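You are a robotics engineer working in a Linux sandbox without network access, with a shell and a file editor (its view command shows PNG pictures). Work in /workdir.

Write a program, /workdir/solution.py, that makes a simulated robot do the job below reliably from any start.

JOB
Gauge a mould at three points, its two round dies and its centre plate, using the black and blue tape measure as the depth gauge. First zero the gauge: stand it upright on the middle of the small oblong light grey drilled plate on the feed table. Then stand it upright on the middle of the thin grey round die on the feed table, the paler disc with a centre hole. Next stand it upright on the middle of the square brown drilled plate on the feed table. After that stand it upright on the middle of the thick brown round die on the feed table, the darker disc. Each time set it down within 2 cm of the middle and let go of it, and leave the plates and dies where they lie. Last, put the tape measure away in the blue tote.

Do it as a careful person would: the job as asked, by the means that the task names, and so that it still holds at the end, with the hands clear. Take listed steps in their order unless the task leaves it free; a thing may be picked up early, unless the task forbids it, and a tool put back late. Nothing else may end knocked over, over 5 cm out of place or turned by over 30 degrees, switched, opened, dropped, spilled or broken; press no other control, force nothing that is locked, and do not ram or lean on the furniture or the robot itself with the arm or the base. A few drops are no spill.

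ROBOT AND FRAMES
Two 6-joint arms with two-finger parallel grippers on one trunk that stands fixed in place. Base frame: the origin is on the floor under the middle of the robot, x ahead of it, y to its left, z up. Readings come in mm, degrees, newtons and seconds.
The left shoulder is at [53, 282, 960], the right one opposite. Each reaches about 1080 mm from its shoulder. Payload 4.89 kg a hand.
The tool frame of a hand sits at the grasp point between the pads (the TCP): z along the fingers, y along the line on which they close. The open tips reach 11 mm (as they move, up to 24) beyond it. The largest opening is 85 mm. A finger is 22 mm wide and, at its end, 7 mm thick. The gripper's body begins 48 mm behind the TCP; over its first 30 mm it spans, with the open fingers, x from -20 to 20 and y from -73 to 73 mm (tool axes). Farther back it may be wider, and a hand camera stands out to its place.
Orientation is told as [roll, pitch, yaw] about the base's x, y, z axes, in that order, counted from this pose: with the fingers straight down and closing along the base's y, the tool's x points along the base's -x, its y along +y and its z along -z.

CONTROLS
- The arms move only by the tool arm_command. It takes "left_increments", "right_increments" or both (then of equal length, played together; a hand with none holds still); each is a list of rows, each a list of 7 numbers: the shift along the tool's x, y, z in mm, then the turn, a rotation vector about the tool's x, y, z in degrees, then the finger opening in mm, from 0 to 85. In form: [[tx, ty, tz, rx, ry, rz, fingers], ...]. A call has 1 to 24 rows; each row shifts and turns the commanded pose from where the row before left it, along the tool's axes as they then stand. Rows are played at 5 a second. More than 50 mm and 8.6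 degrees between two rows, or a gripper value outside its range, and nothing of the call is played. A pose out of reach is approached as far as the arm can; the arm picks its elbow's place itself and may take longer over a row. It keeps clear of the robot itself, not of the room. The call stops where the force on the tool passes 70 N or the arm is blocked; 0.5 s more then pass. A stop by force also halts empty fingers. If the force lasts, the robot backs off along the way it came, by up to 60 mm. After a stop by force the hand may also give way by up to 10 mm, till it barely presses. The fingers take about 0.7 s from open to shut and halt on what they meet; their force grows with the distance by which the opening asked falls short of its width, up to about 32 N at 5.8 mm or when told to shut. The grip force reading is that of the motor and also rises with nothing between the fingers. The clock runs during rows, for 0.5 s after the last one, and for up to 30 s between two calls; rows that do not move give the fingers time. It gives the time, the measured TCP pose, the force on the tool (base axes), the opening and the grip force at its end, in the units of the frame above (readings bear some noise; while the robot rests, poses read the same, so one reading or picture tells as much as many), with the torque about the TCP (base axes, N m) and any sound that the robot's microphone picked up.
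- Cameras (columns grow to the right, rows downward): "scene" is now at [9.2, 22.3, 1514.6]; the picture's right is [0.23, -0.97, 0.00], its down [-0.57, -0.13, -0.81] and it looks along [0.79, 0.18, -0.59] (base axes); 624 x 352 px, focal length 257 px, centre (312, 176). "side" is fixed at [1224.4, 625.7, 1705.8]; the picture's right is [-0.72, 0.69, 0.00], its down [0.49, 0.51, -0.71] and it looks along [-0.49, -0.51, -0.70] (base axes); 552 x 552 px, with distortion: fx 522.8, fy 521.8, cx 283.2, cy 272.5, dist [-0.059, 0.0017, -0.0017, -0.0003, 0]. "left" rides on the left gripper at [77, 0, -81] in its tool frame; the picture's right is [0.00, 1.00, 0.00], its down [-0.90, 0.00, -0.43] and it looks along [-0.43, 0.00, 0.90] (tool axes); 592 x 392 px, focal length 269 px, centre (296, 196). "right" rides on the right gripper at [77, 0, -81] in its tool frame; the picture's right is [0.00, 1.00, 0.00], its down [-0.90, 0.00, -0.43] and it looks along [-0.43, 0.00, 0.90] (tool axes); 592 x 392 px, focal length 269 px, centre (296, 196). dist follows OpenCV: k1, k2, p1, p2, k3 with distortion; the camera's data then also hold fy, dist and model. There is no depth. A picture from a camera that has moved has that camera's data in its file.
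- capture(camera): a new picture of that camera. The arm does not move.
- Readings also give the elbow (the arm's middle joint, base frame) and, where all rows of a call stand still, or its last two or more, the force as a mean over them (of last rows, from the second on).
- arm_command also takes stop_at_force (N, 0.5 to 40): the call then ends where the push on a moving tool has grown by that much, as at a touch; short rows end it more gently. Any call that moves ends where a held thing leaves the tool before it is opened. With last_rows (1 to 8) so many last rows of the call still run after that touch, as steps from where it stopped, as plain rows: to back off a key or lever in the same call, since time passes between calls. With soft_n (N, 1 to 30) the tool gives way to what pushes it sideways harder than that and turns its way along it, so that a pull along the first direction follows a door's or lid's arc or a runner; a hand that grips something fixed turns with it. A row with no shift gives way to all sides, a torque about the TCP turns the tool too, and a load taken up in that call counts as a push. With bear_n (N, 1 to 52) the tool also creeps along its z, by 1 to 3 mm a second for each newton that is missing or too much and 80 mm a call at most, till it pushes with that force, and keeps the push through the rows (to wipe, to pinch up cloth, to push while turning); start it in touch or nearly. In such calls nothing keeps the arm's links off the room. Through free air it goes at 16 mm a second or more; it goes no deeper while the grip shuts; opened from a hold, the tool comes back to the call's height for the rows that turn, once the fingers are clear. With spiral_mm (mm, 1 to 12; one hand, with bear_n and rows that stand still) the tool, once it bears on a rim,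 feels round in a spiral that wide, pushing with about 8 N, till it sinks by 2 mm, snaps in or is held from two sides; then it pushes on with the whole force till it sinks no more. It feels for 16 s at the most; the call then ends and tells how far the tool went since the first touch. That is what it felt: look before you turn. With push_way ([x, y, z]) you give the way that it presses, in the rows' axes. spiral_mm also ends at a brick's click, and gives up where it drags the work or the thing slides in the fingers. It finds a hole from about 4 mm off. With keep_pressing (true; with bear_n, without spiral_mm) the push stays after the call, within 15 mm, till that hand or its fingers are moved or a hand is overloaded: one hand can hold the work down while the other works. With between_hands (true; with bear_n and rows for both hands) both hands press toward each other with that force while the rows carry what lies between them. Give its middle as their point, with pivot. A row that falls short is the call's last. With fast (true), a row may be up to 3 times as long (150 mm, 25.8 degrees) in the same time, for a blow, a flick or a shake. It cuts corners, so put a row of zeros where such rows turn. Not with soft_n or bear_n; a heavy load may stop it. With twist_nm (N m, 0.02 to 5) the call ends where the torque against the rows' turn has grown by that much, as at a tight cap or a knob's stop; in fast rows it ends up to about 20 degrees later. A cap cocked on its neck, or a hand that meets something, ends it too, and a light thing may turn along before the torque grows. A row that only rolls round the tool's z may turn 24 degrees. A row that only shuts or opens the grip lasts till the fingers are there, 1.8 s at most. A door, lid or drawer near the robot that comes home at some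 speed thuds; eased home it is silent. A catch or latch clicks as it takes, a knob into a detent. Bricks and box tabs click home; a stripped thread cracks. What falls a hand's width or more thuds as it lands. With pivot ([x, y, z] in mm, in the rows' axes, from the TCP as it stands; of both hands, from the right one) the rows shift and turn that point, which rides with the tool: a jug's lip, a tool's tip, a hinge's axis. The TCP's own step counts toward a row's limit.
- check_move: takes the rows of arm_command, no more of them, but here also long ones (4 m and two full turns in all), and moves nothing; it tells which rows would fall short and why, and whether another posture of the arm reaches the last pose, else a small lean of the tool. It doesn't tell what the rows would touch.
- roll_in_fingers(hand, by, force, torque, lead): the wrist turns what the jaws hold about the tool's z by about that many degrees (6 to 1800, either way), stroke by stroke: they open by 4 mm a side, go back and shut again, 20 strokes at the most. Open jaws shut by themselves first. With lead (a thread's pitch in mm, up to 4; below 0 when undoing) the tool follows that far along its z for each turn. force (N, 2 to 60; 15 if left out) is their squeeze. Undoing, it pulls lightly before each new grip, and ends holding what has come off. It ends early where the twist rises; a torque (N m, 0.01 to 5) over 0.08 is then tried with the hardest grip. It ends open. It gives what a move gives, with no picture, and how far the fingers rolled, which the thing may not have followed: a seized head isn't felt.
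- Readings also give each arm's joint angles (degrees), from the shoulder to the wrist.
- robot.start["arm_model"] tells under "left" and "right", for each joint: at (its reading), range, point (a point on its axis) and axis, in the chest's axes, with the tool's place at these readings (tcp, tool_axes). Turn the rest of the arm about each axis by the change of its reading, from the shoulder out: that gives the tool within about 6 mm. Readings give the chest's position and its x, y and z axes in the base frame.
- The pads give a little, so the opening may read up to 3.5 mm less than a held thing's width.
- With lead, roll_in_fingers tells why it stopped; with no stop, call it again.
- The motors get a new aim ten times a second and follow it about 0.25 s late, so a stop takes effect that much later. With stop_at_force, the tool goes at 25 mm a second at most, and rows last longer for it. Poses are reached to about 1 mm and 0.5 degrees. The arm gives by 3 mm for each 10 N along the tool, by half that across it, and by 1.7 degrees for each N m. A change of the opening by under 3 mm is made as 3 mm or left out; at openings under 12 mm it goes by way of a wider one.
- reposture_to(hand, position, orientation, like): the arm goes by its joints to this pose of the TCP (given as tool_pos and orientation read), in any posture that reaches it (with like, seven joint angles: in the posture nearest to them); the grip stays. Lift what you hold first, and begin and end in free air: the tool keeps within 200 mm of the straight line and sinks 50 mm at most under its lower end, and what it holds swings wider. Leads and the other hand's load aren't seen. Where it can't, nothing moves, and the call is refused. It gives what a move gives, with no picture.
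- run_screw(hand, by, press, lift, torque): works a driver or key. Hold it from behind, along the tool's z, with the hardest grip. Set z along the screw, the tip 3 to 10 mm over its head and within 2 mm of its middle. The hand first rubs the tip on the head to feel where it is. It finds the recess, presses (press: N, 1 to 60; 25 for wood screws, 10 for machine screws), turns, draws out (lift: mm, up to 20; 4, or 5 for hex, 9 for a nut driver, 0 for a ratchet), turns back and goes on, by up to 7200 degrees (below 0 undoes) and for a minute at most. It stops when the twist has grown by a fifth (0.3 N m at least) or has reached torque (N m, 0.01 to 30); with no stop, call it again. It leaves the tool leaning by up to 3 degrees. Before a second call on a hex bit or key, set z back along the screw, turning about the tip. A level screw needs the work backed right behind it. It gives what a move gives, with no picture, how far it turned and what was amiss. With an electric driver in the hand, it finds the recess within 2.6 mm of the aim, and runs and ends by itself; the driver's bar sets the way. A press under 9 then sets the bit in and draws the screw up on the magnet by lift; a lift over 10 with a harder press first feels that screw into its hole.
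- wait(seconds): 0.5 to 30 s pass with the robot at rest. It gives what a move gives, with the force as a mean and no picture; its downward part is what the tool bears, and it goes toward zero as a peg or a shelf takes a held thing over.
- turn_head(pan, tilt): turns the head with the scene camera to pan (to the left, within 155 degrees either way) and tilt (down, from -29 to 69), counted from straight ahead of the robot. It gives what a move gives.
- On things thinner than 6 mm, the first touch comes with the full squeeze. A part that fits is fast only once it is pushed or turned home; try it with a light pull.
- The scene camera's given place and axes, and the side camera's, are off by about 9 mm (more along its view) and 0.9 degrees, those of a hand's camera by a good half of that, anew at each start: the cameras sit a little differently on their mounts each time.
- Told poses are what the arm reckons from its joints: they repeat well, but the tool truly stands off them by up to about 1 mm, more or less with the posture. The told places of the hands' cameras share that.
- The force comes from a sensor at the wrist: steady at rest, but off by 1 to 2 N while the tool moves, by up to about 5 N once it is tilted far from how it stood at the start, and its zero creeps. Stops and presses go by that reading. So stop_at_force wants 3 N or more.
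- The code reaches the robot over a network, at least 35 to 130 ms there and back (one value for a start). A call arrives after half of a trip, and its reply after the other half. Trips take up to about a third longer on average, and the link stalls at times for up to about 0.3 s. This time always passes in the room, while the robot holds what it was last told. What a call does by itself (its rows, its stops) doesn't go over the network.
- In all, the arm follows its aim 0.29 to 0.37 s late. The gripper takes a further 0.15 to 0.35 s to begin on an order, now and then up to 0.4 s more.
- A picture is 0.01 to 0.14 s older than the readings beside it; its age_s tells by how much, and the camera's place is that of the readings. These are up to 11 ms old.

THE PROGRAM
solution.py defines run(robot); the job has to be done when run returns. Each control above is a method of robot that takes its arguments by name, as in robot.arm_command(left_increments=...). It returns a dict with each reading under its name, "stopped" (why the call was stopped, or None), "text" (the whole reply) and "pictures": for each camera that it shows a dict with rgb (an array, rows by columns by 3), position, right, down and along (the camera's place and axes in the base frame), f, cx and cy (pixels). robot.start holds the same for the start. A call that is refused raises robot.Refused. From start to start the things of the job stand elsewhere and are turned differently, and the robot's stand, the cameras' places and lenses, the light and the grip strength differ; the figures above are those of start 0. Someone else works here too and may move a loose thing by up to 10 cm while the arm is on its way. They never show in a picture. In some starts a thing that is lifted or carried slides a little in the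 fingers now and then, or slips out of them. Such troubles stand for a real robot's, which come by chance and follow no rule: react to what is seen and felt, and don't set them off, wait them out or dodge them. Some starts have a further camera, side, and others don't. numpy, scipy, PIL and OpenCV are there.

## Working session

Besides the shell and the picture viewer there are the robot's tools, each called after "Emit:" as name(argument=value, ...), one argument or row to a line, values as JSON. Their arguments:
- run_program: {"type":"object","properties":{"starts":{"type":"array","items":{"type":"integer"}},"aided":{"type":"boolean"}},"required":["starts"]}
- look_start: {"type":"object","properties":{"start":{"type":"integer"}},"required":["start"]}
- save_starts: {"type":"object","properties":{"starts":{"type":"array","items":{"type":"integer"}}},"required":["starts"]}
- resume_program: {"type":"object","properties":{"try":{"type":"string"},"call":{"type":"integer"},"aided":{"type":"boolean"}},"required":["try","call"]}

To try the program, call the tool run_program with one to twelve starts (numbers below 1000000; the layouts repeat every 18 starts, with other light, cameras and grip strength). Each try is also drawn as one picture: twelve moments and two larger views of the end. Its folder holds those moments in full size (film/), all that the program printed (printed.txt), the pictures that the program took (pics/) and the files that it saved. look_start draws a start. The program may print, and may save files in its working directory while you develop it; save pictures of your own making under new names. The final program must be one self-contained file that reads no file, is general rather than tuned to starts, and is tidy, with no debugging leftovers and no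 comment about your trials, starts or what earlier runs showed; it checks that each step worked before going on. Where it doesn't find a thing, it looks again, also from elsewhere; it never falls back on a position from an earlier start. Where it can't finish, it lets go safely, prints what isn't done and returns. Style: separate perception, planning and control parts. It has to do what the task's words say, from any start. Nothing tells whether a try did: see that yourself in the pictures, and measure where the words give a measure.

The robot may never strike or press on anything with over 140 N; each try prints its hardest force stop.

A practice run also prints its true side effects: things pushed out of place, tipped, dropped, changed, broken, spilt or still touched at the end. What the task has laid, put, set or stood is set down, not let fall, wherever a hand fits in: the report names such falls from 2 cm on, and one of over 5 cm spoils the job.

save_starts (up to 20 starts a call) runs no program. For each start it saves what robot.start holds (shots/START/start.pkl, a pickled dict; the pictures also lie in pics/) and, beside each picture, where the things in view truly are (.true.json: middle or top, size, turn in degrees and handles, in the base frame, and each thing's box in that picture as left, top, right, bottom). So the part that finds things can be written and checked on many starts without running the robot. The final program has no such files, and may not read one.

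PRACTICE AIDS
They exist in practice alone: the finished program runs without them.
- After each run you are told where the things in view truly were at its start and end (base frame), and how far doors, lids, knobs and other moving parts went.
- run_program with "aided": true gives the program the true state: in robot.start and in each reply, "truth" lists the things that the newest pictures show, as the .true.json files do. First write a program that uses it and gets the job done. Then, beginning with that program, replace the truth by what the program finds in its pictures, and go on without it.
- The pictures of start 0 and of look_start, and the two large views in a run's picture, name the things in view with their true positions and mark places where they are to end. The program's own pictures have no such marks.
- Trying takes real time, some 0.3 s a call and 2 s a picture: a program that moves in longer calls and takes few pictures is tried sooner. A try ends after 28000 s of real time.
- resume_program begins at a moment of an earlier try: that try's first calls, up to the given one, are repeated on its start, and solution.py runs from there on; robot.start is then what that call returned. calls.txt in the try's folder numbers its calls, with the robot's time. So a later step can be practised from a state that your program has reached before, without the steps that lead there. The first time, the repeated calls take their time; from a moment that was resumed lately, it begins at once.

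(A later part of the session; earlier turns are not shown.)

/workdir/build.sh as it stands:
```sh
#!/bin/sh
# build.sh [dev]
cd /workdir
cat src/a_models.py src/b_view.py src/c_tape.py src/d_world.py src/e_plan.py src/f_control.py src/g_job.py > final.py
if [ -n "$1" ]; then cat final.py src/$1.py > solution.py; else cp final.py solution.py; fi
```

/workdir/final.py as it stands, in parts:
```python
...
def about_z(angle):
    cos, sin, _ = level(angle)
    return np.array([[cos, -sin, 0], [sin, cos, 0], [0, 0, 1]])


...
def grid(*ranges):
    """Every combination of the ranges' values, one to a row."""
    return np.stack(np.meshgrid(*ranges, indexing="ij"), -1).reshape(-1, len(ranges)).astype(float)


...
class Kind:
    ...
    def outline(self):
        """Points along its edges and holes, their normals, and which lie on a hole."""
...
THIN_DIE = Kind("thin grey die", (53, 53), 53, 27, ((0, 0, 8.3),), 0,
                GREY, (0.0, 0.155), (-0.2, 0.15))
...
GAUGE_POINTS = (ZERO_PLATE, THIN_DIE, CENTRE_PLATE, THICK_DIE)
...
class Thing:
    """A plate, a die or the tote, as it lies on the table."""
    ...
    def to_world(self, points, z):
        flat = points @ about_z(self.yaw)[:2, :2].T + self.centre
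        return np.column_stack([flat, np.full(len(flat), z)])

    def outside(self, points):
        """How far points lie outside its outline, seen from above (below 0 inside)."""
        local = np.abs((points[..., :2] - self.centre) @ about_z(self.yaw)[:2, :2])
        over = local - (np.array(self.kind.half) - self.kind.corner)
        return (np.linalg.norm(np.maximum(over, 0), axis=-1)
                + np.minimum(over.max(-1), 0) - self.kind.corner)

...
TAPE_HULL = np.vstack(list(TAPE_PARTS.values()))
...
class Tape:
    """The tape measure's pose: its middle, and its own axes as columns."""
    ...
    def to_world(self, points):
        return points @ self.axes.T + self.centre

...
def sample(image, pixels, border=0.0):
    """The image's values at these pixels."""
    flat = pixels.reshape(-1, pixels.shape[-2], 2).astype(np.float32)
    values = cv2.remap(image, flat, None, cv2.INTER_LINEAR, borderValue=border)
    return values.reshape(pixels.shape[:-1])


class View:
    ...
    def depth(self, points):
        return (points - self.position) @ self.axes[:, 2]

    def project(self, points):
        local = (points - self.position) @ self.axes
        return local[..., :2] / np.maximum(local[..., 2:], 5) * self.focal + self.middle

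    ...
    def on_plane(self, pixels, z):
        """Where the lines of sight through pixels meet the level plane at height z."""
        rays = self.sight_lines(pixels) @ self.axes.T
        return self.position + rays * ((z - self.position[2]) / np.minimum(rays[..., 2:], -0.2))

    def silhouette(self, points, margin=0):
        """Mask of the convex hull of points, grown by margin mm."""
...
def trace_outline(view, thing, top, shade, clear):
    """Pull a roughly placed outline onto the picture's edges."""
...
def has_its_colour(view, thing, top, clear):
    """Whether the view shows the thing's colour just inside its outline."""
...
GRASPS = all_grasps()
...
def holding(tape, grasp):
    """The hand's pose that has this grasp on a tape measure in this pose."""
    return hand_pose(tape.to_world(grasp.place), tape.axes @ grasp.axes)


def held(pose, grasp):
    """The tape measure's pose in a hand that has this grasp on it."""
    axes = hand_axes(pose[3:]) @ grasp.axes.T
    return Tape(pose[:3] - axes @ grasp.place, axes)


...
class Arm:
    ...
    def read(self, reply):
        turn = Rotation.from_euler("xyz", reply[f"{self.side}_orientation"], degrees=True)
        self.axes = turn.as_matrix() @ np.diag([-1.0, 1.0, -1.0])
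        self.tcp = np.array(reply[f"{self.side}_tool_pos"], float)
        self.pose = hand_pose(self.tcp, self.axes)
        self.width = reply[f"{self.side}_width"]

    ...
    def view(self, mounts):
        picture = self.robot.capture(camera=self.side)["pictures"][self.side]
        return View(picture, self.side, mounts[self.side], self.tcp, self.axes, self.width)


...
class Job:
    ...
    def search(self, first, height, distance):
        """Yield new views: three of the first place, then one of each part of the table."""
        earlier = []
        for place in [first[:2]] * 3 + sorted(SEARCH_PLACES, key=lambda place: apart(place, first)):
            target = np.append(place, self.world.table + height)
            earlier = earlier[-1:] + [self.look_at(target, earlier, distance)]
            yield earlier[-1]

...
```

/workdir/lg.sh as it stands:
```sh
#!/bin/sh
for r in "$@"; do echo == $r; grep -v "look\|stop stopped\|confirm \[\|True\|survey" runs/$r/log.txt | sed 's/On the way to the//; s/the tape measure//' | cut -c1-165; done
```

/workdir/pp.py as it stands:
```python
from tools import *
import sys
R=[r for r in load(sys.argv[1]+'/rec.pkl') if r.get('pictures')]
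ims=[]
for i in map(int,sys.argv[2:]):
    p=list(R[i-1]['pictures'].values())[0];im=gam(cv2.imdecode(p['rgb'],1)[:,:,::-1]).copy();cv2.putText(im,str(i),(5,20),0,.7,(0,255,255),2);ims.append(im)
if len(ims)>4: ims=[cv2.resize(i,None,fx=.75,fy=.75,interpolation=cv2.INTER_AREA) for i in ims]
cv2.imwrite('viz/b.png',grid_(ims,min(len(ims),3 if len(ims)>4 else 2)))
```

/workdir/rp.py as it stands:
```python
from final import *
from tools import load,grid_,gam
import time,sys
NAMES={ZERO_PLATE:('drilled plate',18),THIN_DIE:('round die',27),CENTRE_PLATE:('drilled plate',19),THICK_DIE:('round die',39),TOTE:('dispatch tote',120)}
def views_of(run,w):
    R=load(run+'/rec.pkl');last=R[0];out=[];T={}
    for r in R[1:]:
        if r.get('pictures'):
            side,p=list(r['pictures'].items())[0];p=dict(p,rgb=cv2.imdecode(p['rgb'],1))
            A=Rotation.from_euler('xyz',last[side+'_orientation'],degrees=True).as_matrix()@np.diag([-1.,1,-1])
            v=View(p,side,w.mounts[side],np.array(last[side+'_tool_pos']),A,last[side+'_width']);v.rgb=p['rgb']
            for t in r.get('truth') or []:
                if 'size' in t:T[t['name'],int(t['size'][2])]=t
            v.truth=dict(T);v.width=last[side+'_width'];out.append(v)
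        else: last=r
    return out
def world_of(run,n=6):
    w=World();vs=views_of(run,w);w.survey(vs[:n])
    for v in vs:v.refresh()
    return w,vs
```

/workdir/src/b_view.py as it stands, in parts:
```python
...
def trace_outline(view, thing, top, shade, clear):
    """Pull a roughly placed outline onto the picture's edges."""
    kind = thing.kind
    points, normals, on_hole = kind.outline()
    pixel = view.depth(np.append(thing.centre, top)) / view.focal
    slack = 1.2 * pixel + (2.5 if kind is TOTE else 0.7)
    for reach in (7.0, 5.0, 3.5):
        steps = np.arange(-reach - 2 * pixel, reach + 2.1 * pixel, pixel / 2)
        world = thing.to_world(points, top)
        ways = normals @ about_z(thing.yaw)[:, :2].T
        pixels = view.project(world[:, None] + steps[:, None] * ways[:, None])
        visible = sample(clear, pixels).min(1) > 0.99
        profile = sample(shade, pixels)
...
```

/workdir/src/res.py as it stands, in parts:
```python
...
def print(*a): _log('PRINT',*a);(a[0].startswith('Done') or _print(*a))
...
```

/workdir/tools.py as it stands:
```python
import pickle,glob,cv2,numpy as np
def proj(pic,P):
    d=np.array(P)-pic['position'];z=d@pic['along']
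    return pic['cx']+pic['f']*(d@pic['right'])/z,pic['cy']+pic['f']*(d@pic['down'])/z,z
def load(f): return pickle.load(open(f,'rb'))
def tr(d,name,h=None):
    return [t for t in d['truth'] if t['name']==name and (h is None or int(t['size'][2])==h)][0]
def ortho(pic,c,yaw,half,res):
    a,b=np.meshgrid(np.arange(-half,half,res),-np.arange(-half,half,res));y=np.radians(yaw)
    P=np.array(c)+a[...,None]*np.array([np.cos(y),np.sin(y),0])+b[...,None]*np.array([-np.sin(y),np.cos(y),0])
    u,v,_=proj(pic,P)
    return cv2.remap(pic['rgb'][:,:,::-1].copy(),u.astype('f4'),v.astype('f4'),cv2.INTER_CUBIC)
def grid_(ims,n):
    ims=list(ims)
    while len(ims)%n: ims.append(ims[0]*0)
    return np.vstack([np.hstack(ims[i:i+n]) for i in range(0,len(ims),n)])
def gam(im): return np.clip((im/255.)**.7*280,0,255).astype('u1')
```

Emit:
run_program(
  starts=[35,26,28,30,31,34],
  aided=true,
)

```text
start 35: the program ran to its end; ended at 504 s after 214 calls; force stops 0; side effects: none; picture: runs/014_start35/film.png
truly, at the start (base frame, mm): tape measure middle [496.0, -68.0, 813.0], turned -90.0 degrees; drilled plate middle [454.0, -237.0, 789.0], turned -40.0 degrees; round die middle [738.0, -306.0, 794.0], turned -175.0 degrees; drilled plate middle [640.0, -140.0, 789.0], turned -90.0 degrees; round die middle [684.0, 40.0, 800.0], turned 43.0 degrees; dispatch tote middle [443.0, 243.0, 840.0], turned 70.0 degrees; emergency stop knob middle [635.0, -420.0, 869.0], slid to 0.0 (shut 0.0, open 8.0); start button middle [620.0, -485.0, 852.0], slid to -0.0 (shut 0.0, open 5.0); stop button middle [620.0, -535.0, 852.0], slid to -0.0 (shut 0.0, open 5.0); lid middle [730.0, 405.0, 990.0], turned -90.0 degrees; mode selector middle [630.0, -600.0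, 854.0], turned to 0.0 degrees (shut 0.0, open 60.0); steel cup middle [725.0, 310.0, 825.0], turned -90.0 degrees; water bottle middle [730.0, 405.0, 886.0], turned -90.0 degrees; steel blank middle [802.0, -616.0, 879.0], turned -91.0 degrees; steel blank middle [802.0, -616.0, 879.0], turned -91.0 degrees; steel blank middle [802.0, -614.0, 876.0], turned -91.0 degrees
truly, at the end (base frame, mm): tape measure middle [420.0, 252.0, 817.0], turned -30.0 degrees; drilled plate middle [454.0, -237.0, 789.0], turned -40.0 degrees; round die middle [738.0, -306.0, 794.0], turned -175.0 degrees; drilled plate middle [640.0, -140.0, 789.0], turned -90.0 degrees; round die middle [684.0, 40.0, 800.0], turned 43.0 degrees; dispatch tote middle [443.0, 243.0, 840.0], turned 70.0 degrees; lid middle [730.0, 405.0, 990.0], turned -90.0 degrees; emergency stop knob middle [635.0, -420.0, 869.0], slid to 0.0 (shut 0.0, open 8.0); start button middle [620.0, -485.0, 852.0], slid to -0.0 (shut 0.0, open 5.0); stop button middle [620.0, -535.0, 852.0], slid to -0.0 (shut 0.0, open 5.0)
truly, parts that move: emergency stop knob slides from 0 (shut) to 8 (open) mm: 0 at the start, 0 to 0 on the way, 0 at the end; start button slides from 0 (shut) to 5 (open) mm: -0 at the start, -0 to -0 on the way, -0 at the end; stop button slides from 0 (shut) to 5 (open) mm: -0 at the start, -0 to -0 on the way, -0 at the end; mode selector turns from 0 (shut) to 60 (open) degrees: 0 at the start, 0 to 0 on the way, 0 at the end; bench scale tare button slides from 0 (shut) to 2 (open) mm: -0 at the start, -0 to -0 on the way, -0 at the end; counter reset button slides from 0 (shut) to 5 (open) mm: -0 at the start, -0 to -0 on the way, -0 at the end; long strap clamp slides from 0 (shut) to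 26 (open) mm: 0 at the start, 0 to 0 on the way, 0 at the end
On the way to the thin grey die: the tape measure slipped out of the fingers.
On the way to the thin grey die: the tape measure slipped out of the fingers.
On the way to the thin grey die: stopped in row 15 (right hand): the force on the tool changed by as much as was asked.
On the way to the square brown plate: the tape measure slipped out of the fingers.
end 503.8 s 60 pictures; steps done 5

start 26: the program ran to its end; ended at 293 s after 126 calls; force stops 0; side effects: none; picture: runs/014_start26/film.png
truly, at the start (base frame, mm): tape measure middle [751.0, 26.0, 813.0], turned -90.0 degrees; drilled plate middle [644.0, -189.0, 789.0], turned -88.0 degrees; round die middle [787.0, -258.0, 794.0], turned -160.0 degrees; drilled plate middle [890.0, -90.0, 789.0], turned -90.0 degrees; round die middle [904.0, 92.0, 800.0], turned 97.0 degrees; dispatch tote middle [679.0, 388.0, 840.0], turned -7.0 degrees; emergency stop knob middle [885.0, -370.0, 869.0], slid to 0.0 (shut 0.0, open 8.0); start button middle [870.0, -435.0, 852.0], slid to -0.0 (shut 0.0, open 5.0); stop button middle [870.0, -485.0, 852.0], slid to -0.0 (shut 0.0, open 5.0); mode selector middle [880.0, -550.0, 854.0], turned to 0.0 degrees (shut 0.0, open 60.0)
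truly, at the end (base frame, mm): tape measure middle [679.0, 365.0, 817.0], turned -60.0 degrees; drilled plate middle [644.0, -189.0, 789.0], turned -88.0 degrees; round die middle [787.0, -258.0, 794.0], turned -160.0 degrees; drilled plate middle [890.0, -90.0, 789.0], turned -90.0 degrees; round die middle [904.0, 92.0, 800.0], turned 97.0 degrees; dispatch tote middle [679.0, 388.0, 840.0], turned -7.0 degrees
truly, parts that move: emergency stop knob slides from 0 (shut) to 8 (open) mm: 0 at the start, 0 to 0 on the way, 0 at the end; start button slides from 0 (shut) to 5 (open) mm: -0 at the start, -0 to -0 on the way, -0 at the end; stop button slides from 0 (shut) to 5 (open) mm: -0 at the start, -0 to -0 on the way, -0 at the end; mode selector turns from 0 (shut) to 60 (open) degrees: 0 at the start, 0 to 0 on the way, 0 at the end; bench scale tare button slides from 0 (shut) to 2 (open) mm: -0 at the start, -0 to -0 on the way, -0 at the end; counter reset button slides from 0 (shut) to 5 (open) mm: -0 at the start, -0 to -0 on the way, -0 at the end
On the way to the thick brown die: the tape measure slipped out of the fingers.
end 293.0 s 35 pictures; steps done 5

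start 28: the program ran to its end; ended at 469 s after 197 calls; force stops 0; side effects: none; picture: runs/014_start28/film.png
truly, at the start (base frame, mm): tape measure middle [726.0, -53.0, 813.0], turned -90.0 degrees; drilled plate middle [753.0, -212.0, 789.0], turned 84.0 degrees; round die middle [968.0, -242.0, 794.0], turned 52.0 degrees; drilled plate middle [890.0, -90.0, 789.0], turned -90.0 degrees; round die middle [858.0, 57.0, 800.0], turned -176.0 degrees; dispatch tote middle [729.0, 271.0, 840.0], turned 176.0 degrees; emergency stop knob middle [885.0, -370.0, 869.0], slid to 0.0 (shut 0.0, open 8.0); start button middle [870.0, -435.0, 852.0], slid to -0.0 (shut 0.0, open 5.0); stop button middle [870.0, -485.0, 852.0], slid to -0.0 (shut 0.0, open 5.0); mode selector middle [880.0, -550.0, 854.0], turned to 0.0 degrees (shut 0.0, open 60.0)
truly, at the end (base frame, mm): tape measure middle [733.0, 295.0, 817.0], turned -120.0 degrees; drilled plate middle [753.0, -212.0, 789.0], turned 84.0 degrees; round die middle [968.0, -242.0, 794.0], turned 52.0 degrees; drilled plate middle [890.0, -90.0, 789.0], turned -90.0 degrees; round die middle [858.0, 57.0, 800.0], turned -176.0 degrees; dispatch tote middle [729.0, 271.0, 840.0], turned 176.0 degrees
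truly, parts that move: emergency stop knob slides from 0 (shut) to 8 (open) mm: 0 at the start, 0 to 0 on the way, 0 at the end; start button slides from 0 (shut) to 5 (open) mm: -0 at the start, -0 to -0 on the way, -0 at the end; stop button slides from 0 (shut) to 5 (open) mm: -0 at the start, -0 to -0 on the way, -0 at the end; mode selector turns from 0 (shut) to 60 (open) degrees: 0 at the start, 0 to 0 on the way, 0 at the end; bench scale tare button slides from 0 (shut) to 2 (open) mm: -0 at the start, -0 to -0 on the way, -0 at the end
On the way to the light grey plate: the tape measure slipped out of the fingers.
On the way to the thin grey die: the tape measure slipped out of the fingers.
On the way to the thin grey die: the tape measure slipped out of the fingers.
end 469.0 s 55 pictures; steps done 5

start 30: the program ran to its end; ended at 346 s after 152 calls; force stops 0; side effects: none; picture: runs/014_start30/film.png
truly, at the start (base frame, mm): tape measure middle [780.0, -90.0, 813.0], turned -90.0 degrees; drilled plate middle [732.0, -259.0, 789.0], turned -157.0 degrees; round die middle [905.0, -286.0, 794.0], turned -83.0 degrees; drilled plate middle [890.0, -140.0, 789.0], turned -90.0 degrees; round die middle [890.0, 0.0, 800.0], turned -90.0 degrees; dispatch tote middle [777.0, 231.0, 840.0], turned 97.0 degrees; emergency stop knob middle [885.0, -420.0, 869.0], slid to 0.0 (shut 0.0, open 8.0); start button middle [870.0, -485.0, 852.0], slid to -0.0 (shut 0.0, open 5.0)
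truly, at the end (base frame, mm): tape measure middle [798.0, 234.0, 817.0], turned -30.0 degrees; drilled plate middle [732.0, -259.0, 789.0], turned -157.0 degrees; round die middle [905.0, -286.0, 794.0], turned -83.0 degrees; drilled plate middle [890.0, -140.0, 789.0], turned -90.0 degrees; round die middle [890.0, 0.0, 800.0], turned -90.0 degrees; dispatch tote middle [777.0, 231.0, 840.0], turned 97.0 degrees
truly, parts that move: emergency stop knob slides from 0 (shut) to 8 (open) mm: 0 at the start, 0 to 0.2 on the way, 0.1 at the end; start button slides from 0 (shut) to 5 (open) mm: -0 at the start, -0 to -0 on the way, -0 at the end; bench scale tare button slides from 0 (shut) to 2 (open) mm: -0 at the start, -0 to -0 on the way, -0 at the end; stop button slides from 0 (shut) to 5 (open) mm: -0 at the start, -0 to -0 on the way, -0 at the end; mode selector turns from 0 (shut) to 60 (open) degrees: 0 at the start, 0 to 0 on the way, 0 at the end
On the way to the thick brown die: the tape measure slipped out of the fingers.
end 345.6 s 43 pictures; steps done 5

start 31: the program ran to its end; ended at 465 s after 196 calls; force stops 0; side effects: none; picture: runs/014_start31/film.png
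truly, at the start (base frame, mm): tape measure middle [667.0, 66.0, 813.0], turned -90.0 degrees; drilled plate middle [636.0, -124.0, 789.0], turned 117.0 degrees; round die middle [796.0, -217.0, 794.0], turned 81.0 degrees; drilled plate middle [827.0, -36.0, 789.0], turned -10.0 degrees; round die middle [919.0, 129.0, 800.0], turned -100.0 degrees; dispatch tote middle [725.0, 402.0, 840.0], turned -91.0 degrees
truly, at the end (base frame, mm): tape measure middle [747.0, 399.0, 817.0], turned -30.0 degrees; drilled plate middle [636.0, -124.0, 789.0], turned 117.0 degrees; round die middle [796.0, -217.0, 794.0], turned 81.0 degrees; drilled plate middle [827.0, -36.0, 789.0], turned -10.0 degrees; round die middle [919.0, 129.0, 800.0], turned -100.0 degrees; dispatch tote middle [724.0, 401.0, 840.0], turned -91.0 degrees
truly, parts that move: emergency stop knob slides from 0 (shut) to 8 (open) mm: 0 at the start, 0 to 0 on the way, 0 at the end; start button slides from 0 (shut) to 5 (open) mm: -0 at the start, -0 to -0 on the way, -0 at the end; stop button slides from 0 (shut) to 5 (open) mm: -0 at the start, -0 to -0 on the way, -0 at the end; mode selector turns from 0 (shut) to 60 (open) degrees: 0 at the start, 0 to 0 on the way, 0 at the end; bench scale tare button slides from 0 (shut) to 2 (open) mm: -0 at the start, -0 to -0 on the way, -0 at the end
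On the way to the thick brown die: the tape measure slipped out of the fingers.
On the way to the thick brown die: the tape measure slipped out of the fingers.
On the way to the thick brown die: the tape measure slipped out of the fingers.
end 465.4 s 53 pictures; steps done 5

start 34: the program ran to its end; ended at 267 s after 122 calls; force stops 0; side effects: none; picture: runs/014_start34/film.png
truly, at the start (base frame, mm): tape measure middle [584.0, -77.0, 813.0], turned -90.0 degrees; drilled plate middle [656.0, -189.0, 789.0], turned -76.0 degrees; round die middle [850.0, -310.0, 794.0], turned 67.0 degrees; drilled plate middle [840.0, -140.0, 789.0], turned -90.0 degrees; round die middle [788.0, 70.0, 800.0], turned -14.0 degrees; dispatch tote middle [649.0, 286.0, 840.0], turned 13.0 degrees
truly, at the end (base frame, mm): tape measure middle [646.0, 310.0, 817.0], turned -105.0 degrees; drilled plate middle [656.0, -189.0, 789.0], turned -76.0 degrees; round die middle [850.0, -310.0, 794.0], turned 67.0 degrees; drilled plate middle [840.0, -140.0, 789.0], turned -90.0 degrees; round die middle [788.0, 70.0, 800.0], turned -14.0 degrees; dispatch tote middle [649.0, 286.0, 840.0], turned 13.0 degrees
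truly, parts that move: bench scale tare button slides from 0 (shut) to 2 (open) mm: -0 at the start, -0 to -0 on the way, -0 at the end; emergency stop knob slides from 0 (shut) to 8 (open) mm: 0 at the start, 0 to 0 on the way, 0 at the end; start button slides from 0 (shut) to 5 (open) mm: -0 at the start, -0 to -0 on the way, -0 at the end; stop button slides from 0 (shut) to 5 (open) mm: -0 at the start, -0 to -0 on the way, -0 at the end; mode selector turns from 0 (shut) to 60 (open) degrees: 0 at the start, 0 to 0 on the way, 0 at the end; counter reset button slides from 0 (shut) to 5 (open) mm: -0 at the start, -0 to -0 on the way, -0 at the end
On the way to the thin grey die: the tape measure slipped out of the fingers.
end 266.7 s 34 pictures; steps done 5
```

```bash
cd /workdir && ./lg.sh 014_start30 014_start35
```

```text
== 014_start30
  62.6 c21 p9   identify [781.3, -89.1, 812.2] [779.1, -89.3, 812.2] yaw -89 tilt 0 err [-0.9, 0.7, -0.8] true yaw -90.0 tilt 1 0.94
  62.6 c21 p9 move right 32.0 0 [779.1, -91.1, 817.3, 91.3, 20.0, -0.0] light grey plate
  84.0 c27 p10   ending [731.8, -259.8, 835.3, 75.0, 20.0, 0.0]
 101.6 c37 p13 PRINT Done: light grey plate.
 101.6 c37 p13 move right 32.0 0 [731.6, -259.6, 835.3, 75.3, 20.0, 0.0] thin grey die
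 112.5 c43 p14   ending [902.7, -286.2, 844.3, 75.0, 20.0, 0.0]
 125.9 c50 p16     follow right 18 to [902.9, -288.2, 895.9, 75.1, 20.0, -0.4] top 966.8 err [0.2, -2.0, 9.6] 31.9 None
 133.8 c57 p18   confirm None 0.02
 150.3 c66 p22   identify [927.2, -230.7, 812.2] [915.5, -225.8, 819.0] yaw 175 tilt 59 err [0.5, 2.2, -2.0] true yaw 175.0 tilt 58 0.93
 150.3 c66 p22 is_at thin grey die False 58.8 true 58.9
 150.3 c66 p22 move right 72.0 12 [915.8, -232.2, 824.4, 75.4, 48.1, 13.1] thin grey die
 174.6 c72 p23   ending [904.5, -282.5, 847.4, 120.0, -10.0, 0.0]
 193.8 c83 p26 PRINT Done: thin grey die.
 193.8 c83 p26 move right 32.0 0 [901.9, -284.4, 844.3, 30.3, 20.0, -0.0] square brown plate
 206.2 c88 p27   ending [889.1, -140.8, 836.3, 45.0, 20.0, -0.0]
 222.3 c98 p30 PRINT Done: square brown plate.
 222.3 c98 p30 move right 32.0 0 [887.9, -141.9, 835.3, 45.3, 40.0, 0.0] thick brown die
 233.9 c104 p31   ending [890.0, -3.3, 855.3, 90.0, 40.0, 0.0]
 236.1 c105 p31 INJECT drop at row 8 of 12
 240.1 c107 p31 PRINT  thick brown die:  slipped out of the fingers.
 262.4 c118 p35   identify [892.8, -96.1, 812.2] [885.3, -88.2, 831.2] yaw -105 tilt 0 err [-0.7, 0.8, -0.8] true yaw -106.0 tilt 1 0.94
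 262.4 c118 p35 move right 32.0 0 [884.4, -91.6, 835.3, 74.8, 40.0, 0.0] thick brown die
 280.5 c123 p36   ending [889.5, -2.7, 855.3, 90.0, 40.0, 0.0]
 295.1 c132 p39 PRINT Done: thick brown die.
 295.1 c132 p39 move left 32.0 0 [889.1, 2.7, 855.9, -90.2, 30.0, 0.0] blue tote
 315.4 c139 p40   ending [793.7, 235.4, 820.9, -30.0, 30.0, 0.0]
 325.2 c143 p41     follow left 18 to [797.1, 234.7, 863.1, -30.0, 30.3, 0.3] top 978.0 err [0.1, -0.2, 0.2] 31.9 None
 337.7 c150 p43 PRINT Done: blue tote.
== 014_start35
  72.2 c25 p10   identify [491.4, -71.5, 812.6] [495.0, -68.4, 812.6] yaw -90 tilt 0 err [-1.0, -0.4, -0.4] true yaw -90.0 tilt 1 0.94
  72.2 c25 p10 move right 32.0 0 [495.0, -66.5, 817.7, -89.6, 20.0, -0.0] light grey plate
  87.4 c30 p11   ending [454.1, -236.4, 835.7, -105.0, 20.0, 0.0]
 103.3 c40 p14 PRINT Done: light grey plate.
 103.3 c40 p14 move right 32.0 0 [454.1, -236.8, 835.7, -105.7, 20.0, 0.0] thin grey die
 114.4 c46 p15   ending [739.2, -306.1, 844.7, -120.0, 20.0, 0.0]
 116.6 c47 p15 INJECT drop at row 2 of 15
 124.9 c50 p15     follow right 18 to [769.3, -254.9, 887.1, -120.0, 20.1, -0.2] top 962.7 err [0.1, -0.8, 0.4] 0.0 None
 124.9 c50 p15 PRINT  thin grey die:  slipped out of the fingers.
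 143.4 c61 p19   identify [537.4, -254.4, 812.6] [531.8, -261.1, 806.0] yaw -112 tilt 107 err [-1.2, -0.1, 1.0] true yaw -113.0 tilt 105 0.95
 143.4 c61 p19 move right 72.0 12 [538.1, -264.1, 810.5, 164.3, 56.9, -7.8] thin grey die
 162.4 c66 p20   ending [731.9, -304.1, 844.9, 165.0, -50.0, 0.0]
 164.6 c67 p20 INJECT drop at row 5 of 14
 172.5 c70 p20 PRINT  thin grey die:  slipped out of the fingers.
 195.1 c82 p24   identify [1085.8, -328.7, 812.6] None None
 212.9 c90 p28   identify [599.2, -279.5, 812.6] [581.1, -271.5, 795.1] yaw -112 tilt 90 err [-0.9, 0.5, -0.9] true yaw -111.0 tilt 90 0.96
 212.9 c90 p28 move right 72.0 12 [587.8, -274.2, 799.2, 158.2, 60.0, 0.0] thin grey die
 230.2 c94 p29 PRINT  thin grey die: stopped in row 15 (right hand): the force on the tool changed by as much as was asked.
 248.6 c105 p33   identify [586.4, -274.4, 812.6] [581.2, -271.2, 795.1] yaw -113 tilt 90 err [-0.8, 0.8, -0.9] true yaw -111.0 tilt 90 0.95
 248.6 c105 p33 move right 72.0 12 [585.1, -272.8, 802.3, -23.2, -30.0, 0.0] thin grey die
 277.2 c112 p34   ending [734.6, -300.9, 843.7, -45.0, 60.0, -0.0]
 300.3 c125 p38 PRINT Done: thin grey die.
 300.3 c125 p38 move right 32.0 0 [734.1, -304.7, 844.7, 45.6, 20.0, 0.0] square brown plate
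 320.3 c132 p39   ending [638.8, -141.0, 836.7, 60.0, 20.0, 0.0]
 322.6 c133 p39 INJECT drop at row 9 of 12
 326.6 c135 p39 PRINT  square brown plate:  slipped out of the fingers.
 346.1 c146 p43   identify [628.6, -330.4, 812.6] [624.1, -335.0, 814.3] yaw 17 tilt 101 err [-0.9, -0.0, 0.3] true yaw 18.0 tilt 101 0.94
 346.1 c146 p43 move right 67.0 14 [624.4, -329.8, 822.7, 111.2, -29.9, 13.0] spot
 368.6 c152 p44   ending [469.3, -47.4, 800.0, 120.0, 60.0, -0.0]
 376.0 c154 p44     follow right 18 to [469.2, -47.3, 841.2, 119.9, 59.6, 0.1] top 888.4 err [-0.1, 0.1, -0.8] 67.2 None
 399.0 c166 p48   identify [467.4, -36.6, 812.6] [463.6, -39.4, 795.1] yaw -60 tilt 90 err [-1.4, -0.4, -0.9] true yaw -60.0 tilt 90 0.96
 399.0 c166 p48 move right 72.0 12 [469.1, -36.2, 800.4, -149.6, 50.0, 0.0] square brown plate
 420.6 c172 p49   ending [634.2, -142.3, 838.0, -165.0, -40.0, 0.0]
 438.5 c182 p52 PRINT Done: square brown plate.
 438.5 c182 p52 move right 32.0 0 [637.7, -144.6, 836.7, 105.3, 20.0, 0.0] thick brown die
 452.1 c188 p53   ending [685.1, 38.5, 856.7, 120.0, 20.0, 0.0]
 467.1 c197 p56 PRINT Done: thick brown die.
 467.1 c197 p56 move right 32.0 0 [685.0, 37.1, 856.7, 119.4, 20.0, 0.0] blue tote
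 476.6 c202 p57   ending [425.9, 248.0, 821.7, 150.0, 20.0, 0.0]
 487.0 c206 p58     follow right 18 to [422.8, 250.8, 863.9, 150.2, 20.0, -0.2] top 980.0 err [0.1, -0.4, 0.2] 32.1 None
 499.7 c213 p60 PRINT Done: blue tote.
```

```bash
cd /workdir && sed -n '/Done: light/,/is_at thin/p' runs/014_start30/log.txt | cut -c1-220; python - <<'E'
from tools import *
R=load('/workdir/runs/014_start30/rec.pkl')
for i in range(42,58):
    r=R[i]
    if r.get('pictures'):
        t=[t for t in r['truth'] if t['name']=='tape measure'];print(i,'pic',t and (t[0]['centre'],t[0]['yaw'],t[0]['tilt']))
    else: print(i,r['time_s'],r['right_tool_pos'],r['right_orientation'],r['right_contact_force'],r['right_torque'],r['right_width'],r['right_elbow'],(r['stopped'] or '')[:30])
E
python pp.py runs/014_start30 15 16 17 18
```

```text
 101.6 c37 p13 PRINT Done: light grey plate.
 101.6 c37 p13 move right 32.0 0 [731.6, -259.6, 835.3, 75.3, 20.0, 0.0] thin grey die
 105.5 c40 p14   look right {'light': [-0.2, 0.8], 'thin': [-1.8, 1.6], 'square': [-1.4, 0.5]}
 105.5 c40 p14   confirm [732.1, -257.9, 830.2] yaw -105 tilt 0 err [0.1, 2.1, -0.8] true yaw -105.0 tilt 1 0.96
 112.5 c43 p14   ending [902.7, -286.2, 844.3, 75.0, 20.0, 0.0]
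 118.0 c46 p15   look right {'light': [0.3, 1.5], 'square': [-1.4, 0.5]}
 122.3 c49 p16   look right {'light': [-0.1, 0.8], 'thin': [-0.2, 1.8]}
 125.9 c50 p16     follow right 18 to [902.9, -288.2, 895.9, 75.1, 20.0, -0.4] top 966.8 err [0.2, -2.0, 9.6] 31.9 None
 125.9 c51 p17   look right {'light': [1.1, 1.0], 'square': [-0.2, 0.7]}
 128.6 c53 p17   stop stopped in row 3 (right hand): the force on the tool changed by as much as  [904.8, -284.8, 883.4] [0.6, -0.7, -2.7] 31.9
 130.1 c54 p17   stop stopped in row 4 (right hand): the force on the tool changed by as much as  [904.4, -285.1, 883.3] [1.0, -0.2, -1.7] 31.9
 133.8 c57 p18   look right {'light': [1.0, 0.5], 'square': [-0.1, 0.2]}
 133.8 c57 p18   confirm None 0.02
 139.0 c60 p19   look right {'light': [0.1, 0.8], 'thin': [-0.6, 1.1], 'square': [-0.8, 0.3]}
 141.0 c62 p20   look right {'light': [0.0, 0.9], 'thin': [-0.5, 1.1], 'square': [-0.5, 0.3], 'thick': [-1.3, -0.2]}
 145.1 c64 p21   look right {'light': [0.6, 0.6], 'thin': [0.3, 0.7], 'square': [0.1, 0.1]}
 150.3 c66 p22   look right {'thin': [0.2, 2.2], 'square': [-0.2, 1.0], 'thick': [0.1, 0.7]}
 150.3 c66 p22   identify [927.2, -230.7, 812.2] [915.5, -225.8, 819.0] yaw 175 tilt 59 err [0.5, 2.2, -2.0] true yaw 175.0 tilt 58 0.93
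 150.3 c66 p22 is_at thin grey die False 58.8 true 58.9
42 111.0 [731.7, -259.8, 834.8] [0.0, 20.1, -104.8] [0.5, -0.4, -0.2] [0.06, 0.07, 0.07] 66.0 [301.8, -433.0, 1309.2] 
43 112.5 [731.7, -259.8, 834.7] [0.1, 20.1, -104.8] [0.3, -1.3, -0.1] [0.09, 0.0, 0.03] 31.9 [301.8, -433.0, 1309.2] 
44 114.7 [731.5, -260.1, 876.6] [0.0, 20.1, -104.8] [0.6, -0.2, -0.2] [0.02, 0.11, 0.03] 31.9 [280.9, -432.0, 1323.1] 
45 118.0 [886.8, -342.3, 887.3] [-0.6, 20.7, -105.4] [-2.6, 5.2, 0.0] [0.37, 0.15, -0.03] 31.9 [380.0, -468.8, 1236.2] 
46 pic ([886.0, -342.0, 841.0], -105.0, 4)
47 119.6 [887.2, -344.6, 901.8] [-0.2, 20.3, -105.3] [0.9, 1.0, -3.7] [0.19, 0.12, 0.06] 31.9 [376.2, -468.9, 1240.0] 
48 122.3 [864.5, -430.8, 966.8] [0.1, 20.0, -104.9] [0.0, 1.1, 2.7] [0.27, -0.05, 0.04] 31.9 [342.0, -496.0, 1268.9] 
49 pic ([871.0, -409.0, 924.0], -104.0, 47)
50 125.9 [902.9, -288.2, 895.9] [0.4, 20.0, -104.9] [-4.9, -4.4, 22.6] [0.12, 0.18, 0.09] 31.9 [393.0, -446.9, 1222.2] 
51 pic ([909.0, -267.0, 854.0], -105.0, 46)
52 127.4 [904.4, -286.0, 886.1] [0.1, 20.1, -104.9] [-3.7, -4.4, 23.1] [0.21, 0.12, 0.08] 31.9 [397.0, -446.0, 1217.1] 
53 128.6 [904.8, -284.8, 883.4] [-0.4, 19.9, -105.0] [0.6, -0.7, -2.7] [0.06, 0.09, 0.05] 31.9 [398.9, -446.1, 1215.1] stopped in row 3 (right hand):
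54 130.1 [904.4, -285.1, 883.3] [-0.1, 20.1, -105.0] [1.0, -0.2, -1.7] [-0.02, 0.13, 0.06] 31.9 [398.1, -446.0, 1217.0] stopped in row 4 (right hand):
55 131.6 [904.4, -285.1, 883.3] [-0.6, 19.9, -105.1] [0.3, -0.4, 0.0] [0.04, 0.04, 0.03] 66.3 [399.1, -446.1, 1215.0] 
56 133.8 [903.8, -284.8, 958.1] [-0.4, 19.4, -105.1] [0.3, -1.0, -0.8] [0.17, 0.06, 0.0] 66.3 [386.2, -444.1, 1231.0] 
57 pic ([915.0, -228.0, 821.0], 175.0, 58)
```

View /workdir/viz/b.png

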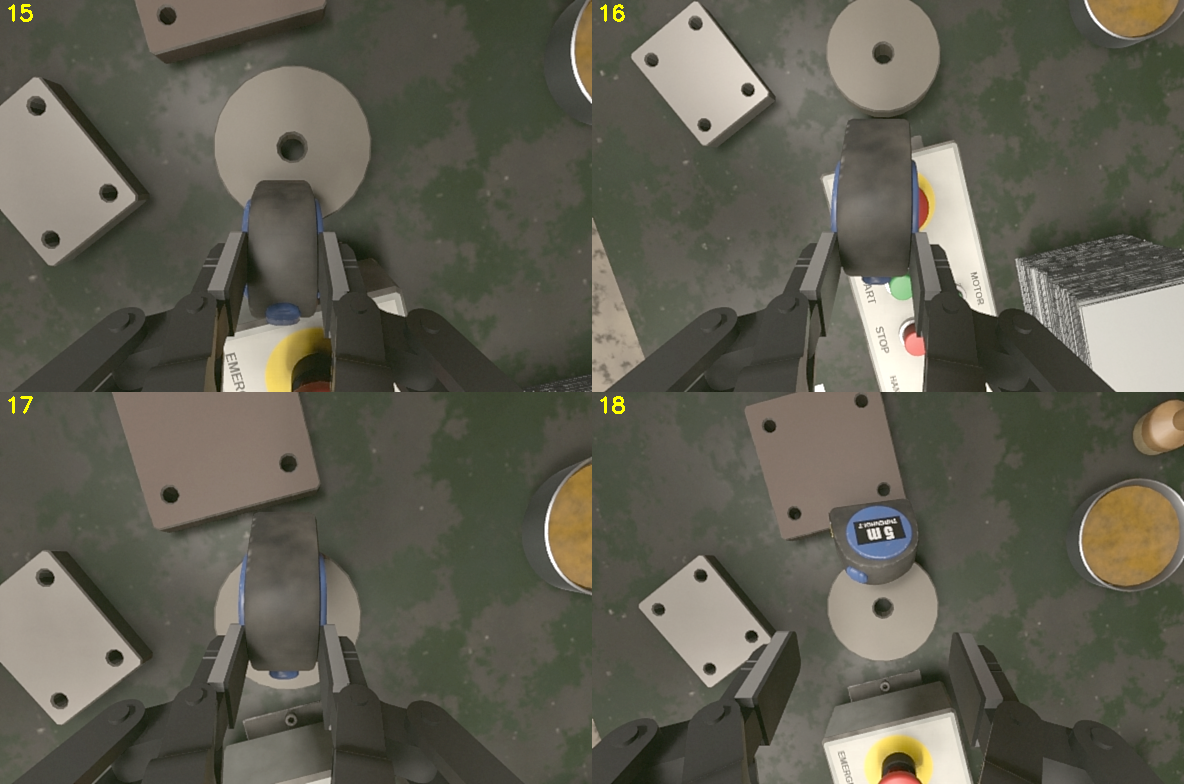

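```bash
cd /workdir && ./build.sh dev && cat > t19.py <<'E'
from rp import *
import final
w,vs=world_of('runs/014_start30')
v=vs[14];pose=np.array([886.8,-342.3,887.3,74.6,20.7,0.6])
t0=Tape(np.array([732.1,-257.9,830.2]),about_z(-105));g=min(GRASPS,key=lambda g:np.abs(holding(t0,g)-[732,-259.6,835.3,75,20,0]).sum())
tape=held(pose,g);cov=v.silhouette(tape.to_world(TAPE_HULL),2)
k=THIN_DIE;top=w.table+k.height;shade=v.logs@np.array(k.tint,'f4');clear=((v.hand==0)&(cov==0)).astype('f4')
s=trace_outline(v,w.things[k],top,shade,clear);print(w.things[k].centre, s and (s.thing.centre,s.match,s.seen,has_its_colour(v,s.thing,top,clear)))
pts,n,h=k.outline();px=v.project(w.things[k].to_world((pts-6*n)[~h],top))[None];print(np.median(sample(v.redness,px)),np.median(sample(v.blueness,px)))
im=v.rgb[:,:,::-1].copy();im[clear==0]//=2
for p in v.project(w.things[k].to_world(pts,top)): cv2.circle(im,tuple(p.round().astype(int)),1,(0,0,255),-1)
cv2.imwrite('viz/a.png',im)
E
python t19.py
python - <<'E'
import glob,re,collections
C=collections.Counter()
for f in sorted(glob.glob('/workdir/runs/0[01][0249]_start*/log.txt')):
    L=open(f).read().splitlines();goal=None
    for i,l in enumerate(L):
        m=re.search(r' move .*\] (\w+)',l)
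        if m: goal=m.group(1)
        if ' ending ' in l and goal!='spot':
            for l2 in L[i+1:]:
                if 'PRINT' in l2: break
                if ' look ' in l2:
                    ok=f"'{goal}'" in l2;C[goal,ok]+=1
                    if not ok: print(f[14:26],l2[:16],goal)
                    break
print(C)
E
```

```text
[ 903.98237412 -284.46911966] (array([ 904.34141912, -286.58301577]), np.float64(0.7209302325581395), np.float64(0.5535714285714286), True)
0.071448624 0.011808438
009_start12/  104.1 c51 p18   thin
009_start14/  229.5 c103 p33  blue
010_start19/  197.8 c94 p28   thin
010_start21/  199.6 c86 p25   thin
010_start27/  200.4 c95 p28   thin
012_start27/  254.7 c117 p33  thick
012_start29/  379.5 c182 p52  thick
012_start35/  411.1 c177 p51  thin
014_start28/  403.1 c167 p47  thick
014_start30/  118.0 c46 p15   thin
014_start31/  285.9 c120 p33  thick
014_start31/  398.3 c165 p45  thick
014_start35/  284.3 c115 p35  thin
Counter({('light', True): 33, ('square', True): 28, ('blue', True): 26, ('thin', True): 23, ('thick', True): 22, ('thin', False): 7, ('thick', False): 5, ('blue', False): 1})/workdir/t19.py:5: UserWarning: Gimbal lock detected. Setting third angle to zero since it is not possible to uniquely determine all angles.
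  t0=Tape(np.array([732.1,-257.9,830.2]),about_z(-105));g=min(GRASPS,key=lambda g:np.abs(holding(t0,g)-[732,-259.6,835.3,75,20,0]).sum())
```

View /workdir/viz/a.png

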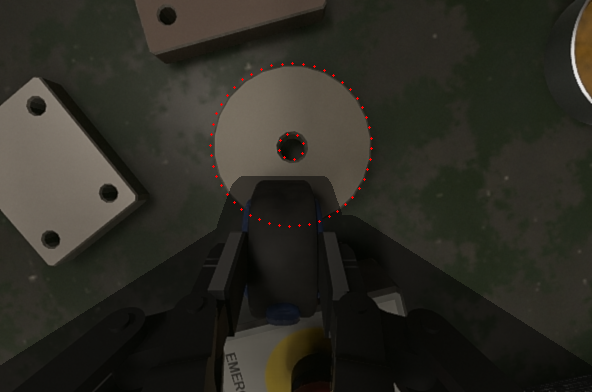

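```bash
cd /workdir && cat > t20.py <<'E'
from rp import *
import collections,warnings
D=collections.defaultdict(list)
for run in sys.argv[1:]:
    w,vs=world_of(run)
    print(run,round(w.table,1),{s:m[:3].round(1).tolist() for s,m in w.mounts.items()},flush=True)
    for v in vs:
        for k in GAUGE_POINTS:
            t=v.truth.get(NAMES[k])
            if not t: continue
            top=w.table+k.height;th=Thing(k,np.array(t['centre'][:2]),t['yaw']);shade=v.logs@np.array(k.tint,'f4')
            tp=v.truth['tape measure',67];cov=v.silhouette(np.array(tp['centre'])+grid((-38,38),(-38,38),(-35,35)))
            clear=((v.hand==0)&(cov==0)).astype('f4')
            s=trace_outline(v,th,top,shade,clear)
            if not s or s.seen<.4: continue
            hits=v.on_plane(s.pixels,top)[:,:2]-s.thing.centre-s.points
            rim=(s.points*s.normals).sum(1)>0.8*np.linalg.norm(s.points,axis=1) if not k.period else np.abs(s.thing.outside(s.points+s.thing.centre))<1
            n=s.normals[rim];off=(hits[rim]*n).sum(1)
            sol=np.linalg.lstsq(np.column_stack([n,np.ones(len(n))]),off,rcond=None)[0]
            d=v.depth(np.append(th.centre,top))
            D[k.name,0 if d<230 else 1 if d<330 else 2].append((sol[2],s.match))
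for k in sorted(D):
    a=np.array(D[k]);print(k,len(a),'inflate %.2f sd %.2f'%(a[:,0].mean(),a[:,0].std()),'match mean %.2f  p10 %.2f'%(a[:,1].mean(),np.percentile(a[:,1],10)))
E
python t20.py runs/014_start30 runs/009_start12 runs/010_start19 runs/010_start21 runs/014_start31 runs/012_start29 runs/014_start28 runs/014_start35 2>&1 | grep -v Warn
```

```text
runs/014_start30 778.7 {'right': [3.7, -0.6, 5.3], 'left': [0.1, 1.7, 4.7]}
Traceback (most recent call last):
  File "/workdir/t20.py", line 14, in <module>
    s=trace_outline(v,th,top,shade,clear)
  File "/workdir/final.py", line 363, in trace_outline
    visible = sample(clear, pixels).min(1) > 0.99
              ~~~~~~^^^^^^^^^^^^^^^
  File "/workdir/final.py", line 240, in sample
    flat = pixels.reshape(-1, pixels.shape[-2], 2).astype(np.float32)
           ~~~~~~~~~~~~~~^^^^^^^^^^^^^^^^^^^^^^^^^
ValueError: cannot reshape array of size 0 into shape (0,2)
```

```bash
cd /workdir && python - <<'E'
def sub(f,a,b):
    f='src/'+f;s=open(f).read();assert s.count(a)==1,(f,a,s.count(a));open(f,'w').write(s.replace(a,b))
sub('b_view.py','pixel = view.depth(np.append(thing.centre, top)) / view.focal','pixel = max(view.depth(np.append(thing.centre, top)), 60) / view.focal')
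E
./build.sh dev; python t20.py runs/014_start30 runs/009_start12 runs/010_start19 runs/010_start21 runs/014_start31 runs/012_start29 runs/014_start28 runs/014_start35 2>&1 | grep -v Warn
```

```text
runs/014_start30 778.7 {'right': [3.7, -0.6, 5.3], 'left': [0.1, 1.7, 4.7]}
runs/009_start12 778.3 {'right': [-2.4, -0.9, -3.0], 'left': [0.3, 1.5, -11.2]}
runs/010_start19 778.7 {'right': [2.5, 3.9, -4.3], 'left': [2.8, 4.3, 7.9]}
runs/010_start21 777.7 {'right': [2.4, 0.9, -0.6], 'left': [-3.8, 1.3, -2.0]}
runs/014_start31 778.3 {'right': [2.0, -0.6, -12.0], 'left': [-2.4, -0.7, 4.5]}
runs/012_start29 777.7 {'right': [1.8, 1.6, -7.8], 'left': [1.7, 0.1, 5.5]}
runs/014_start28 778.9 {'right': [-2.3, -1.5, 4.0], 'left': [-4.5, -1.7, 18.0]}
runs/014_start35 779.1 {'right': [-1.2, 3.0, 3.9], 'left': [4.6, 3.7, -2.9]}
('light grey plate', 0) 21 inflate -0.37 sd 0.26 match mean 0.99  p10 1.00
('light grey plate', 1) 75 inflate -0.11 sd 0.24 match mean 1.00  p10 1.00
('light grey plate', 2) 92 inflate 0.24 sd 0.32 match mean 1.00  p10 1.00
('square brown plate', 0) 35 inflate -0.20 sd 0.40 match mean 0.99  p10 0.98
('square brown plate', 1) 74 inflate 0.05 sd 0.31 match mean 1.00  p10 1.00
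('square brown plate', 2) 133 inflate 0.55 sd 0.39 match mean 1.00  p10 0.99
('thick brown die', 0) 26 inflate -0.59 sd 0.34 match mean 0.95  p10 0.83
('thick brown die', 1) 65 inflate -0.23 sd 0.40 match mean 0.98  p10 0.96
('thick brown die', 2) 95 inflate 0.26 sd 0.46 match mean 0.99  p10 1.00
('thin grey die', 0) 30 inflate -0.51 sd 0.71 match mean 0.93  p10 0.77
('thin grey die', 1) 37 inflate -0.37 sd 0.47 match mean 0.99  p10 0.97
('thin grey die', 2) 107 inflate 0.02 sd 0.54 match mean 0.99  p10 0.98
```

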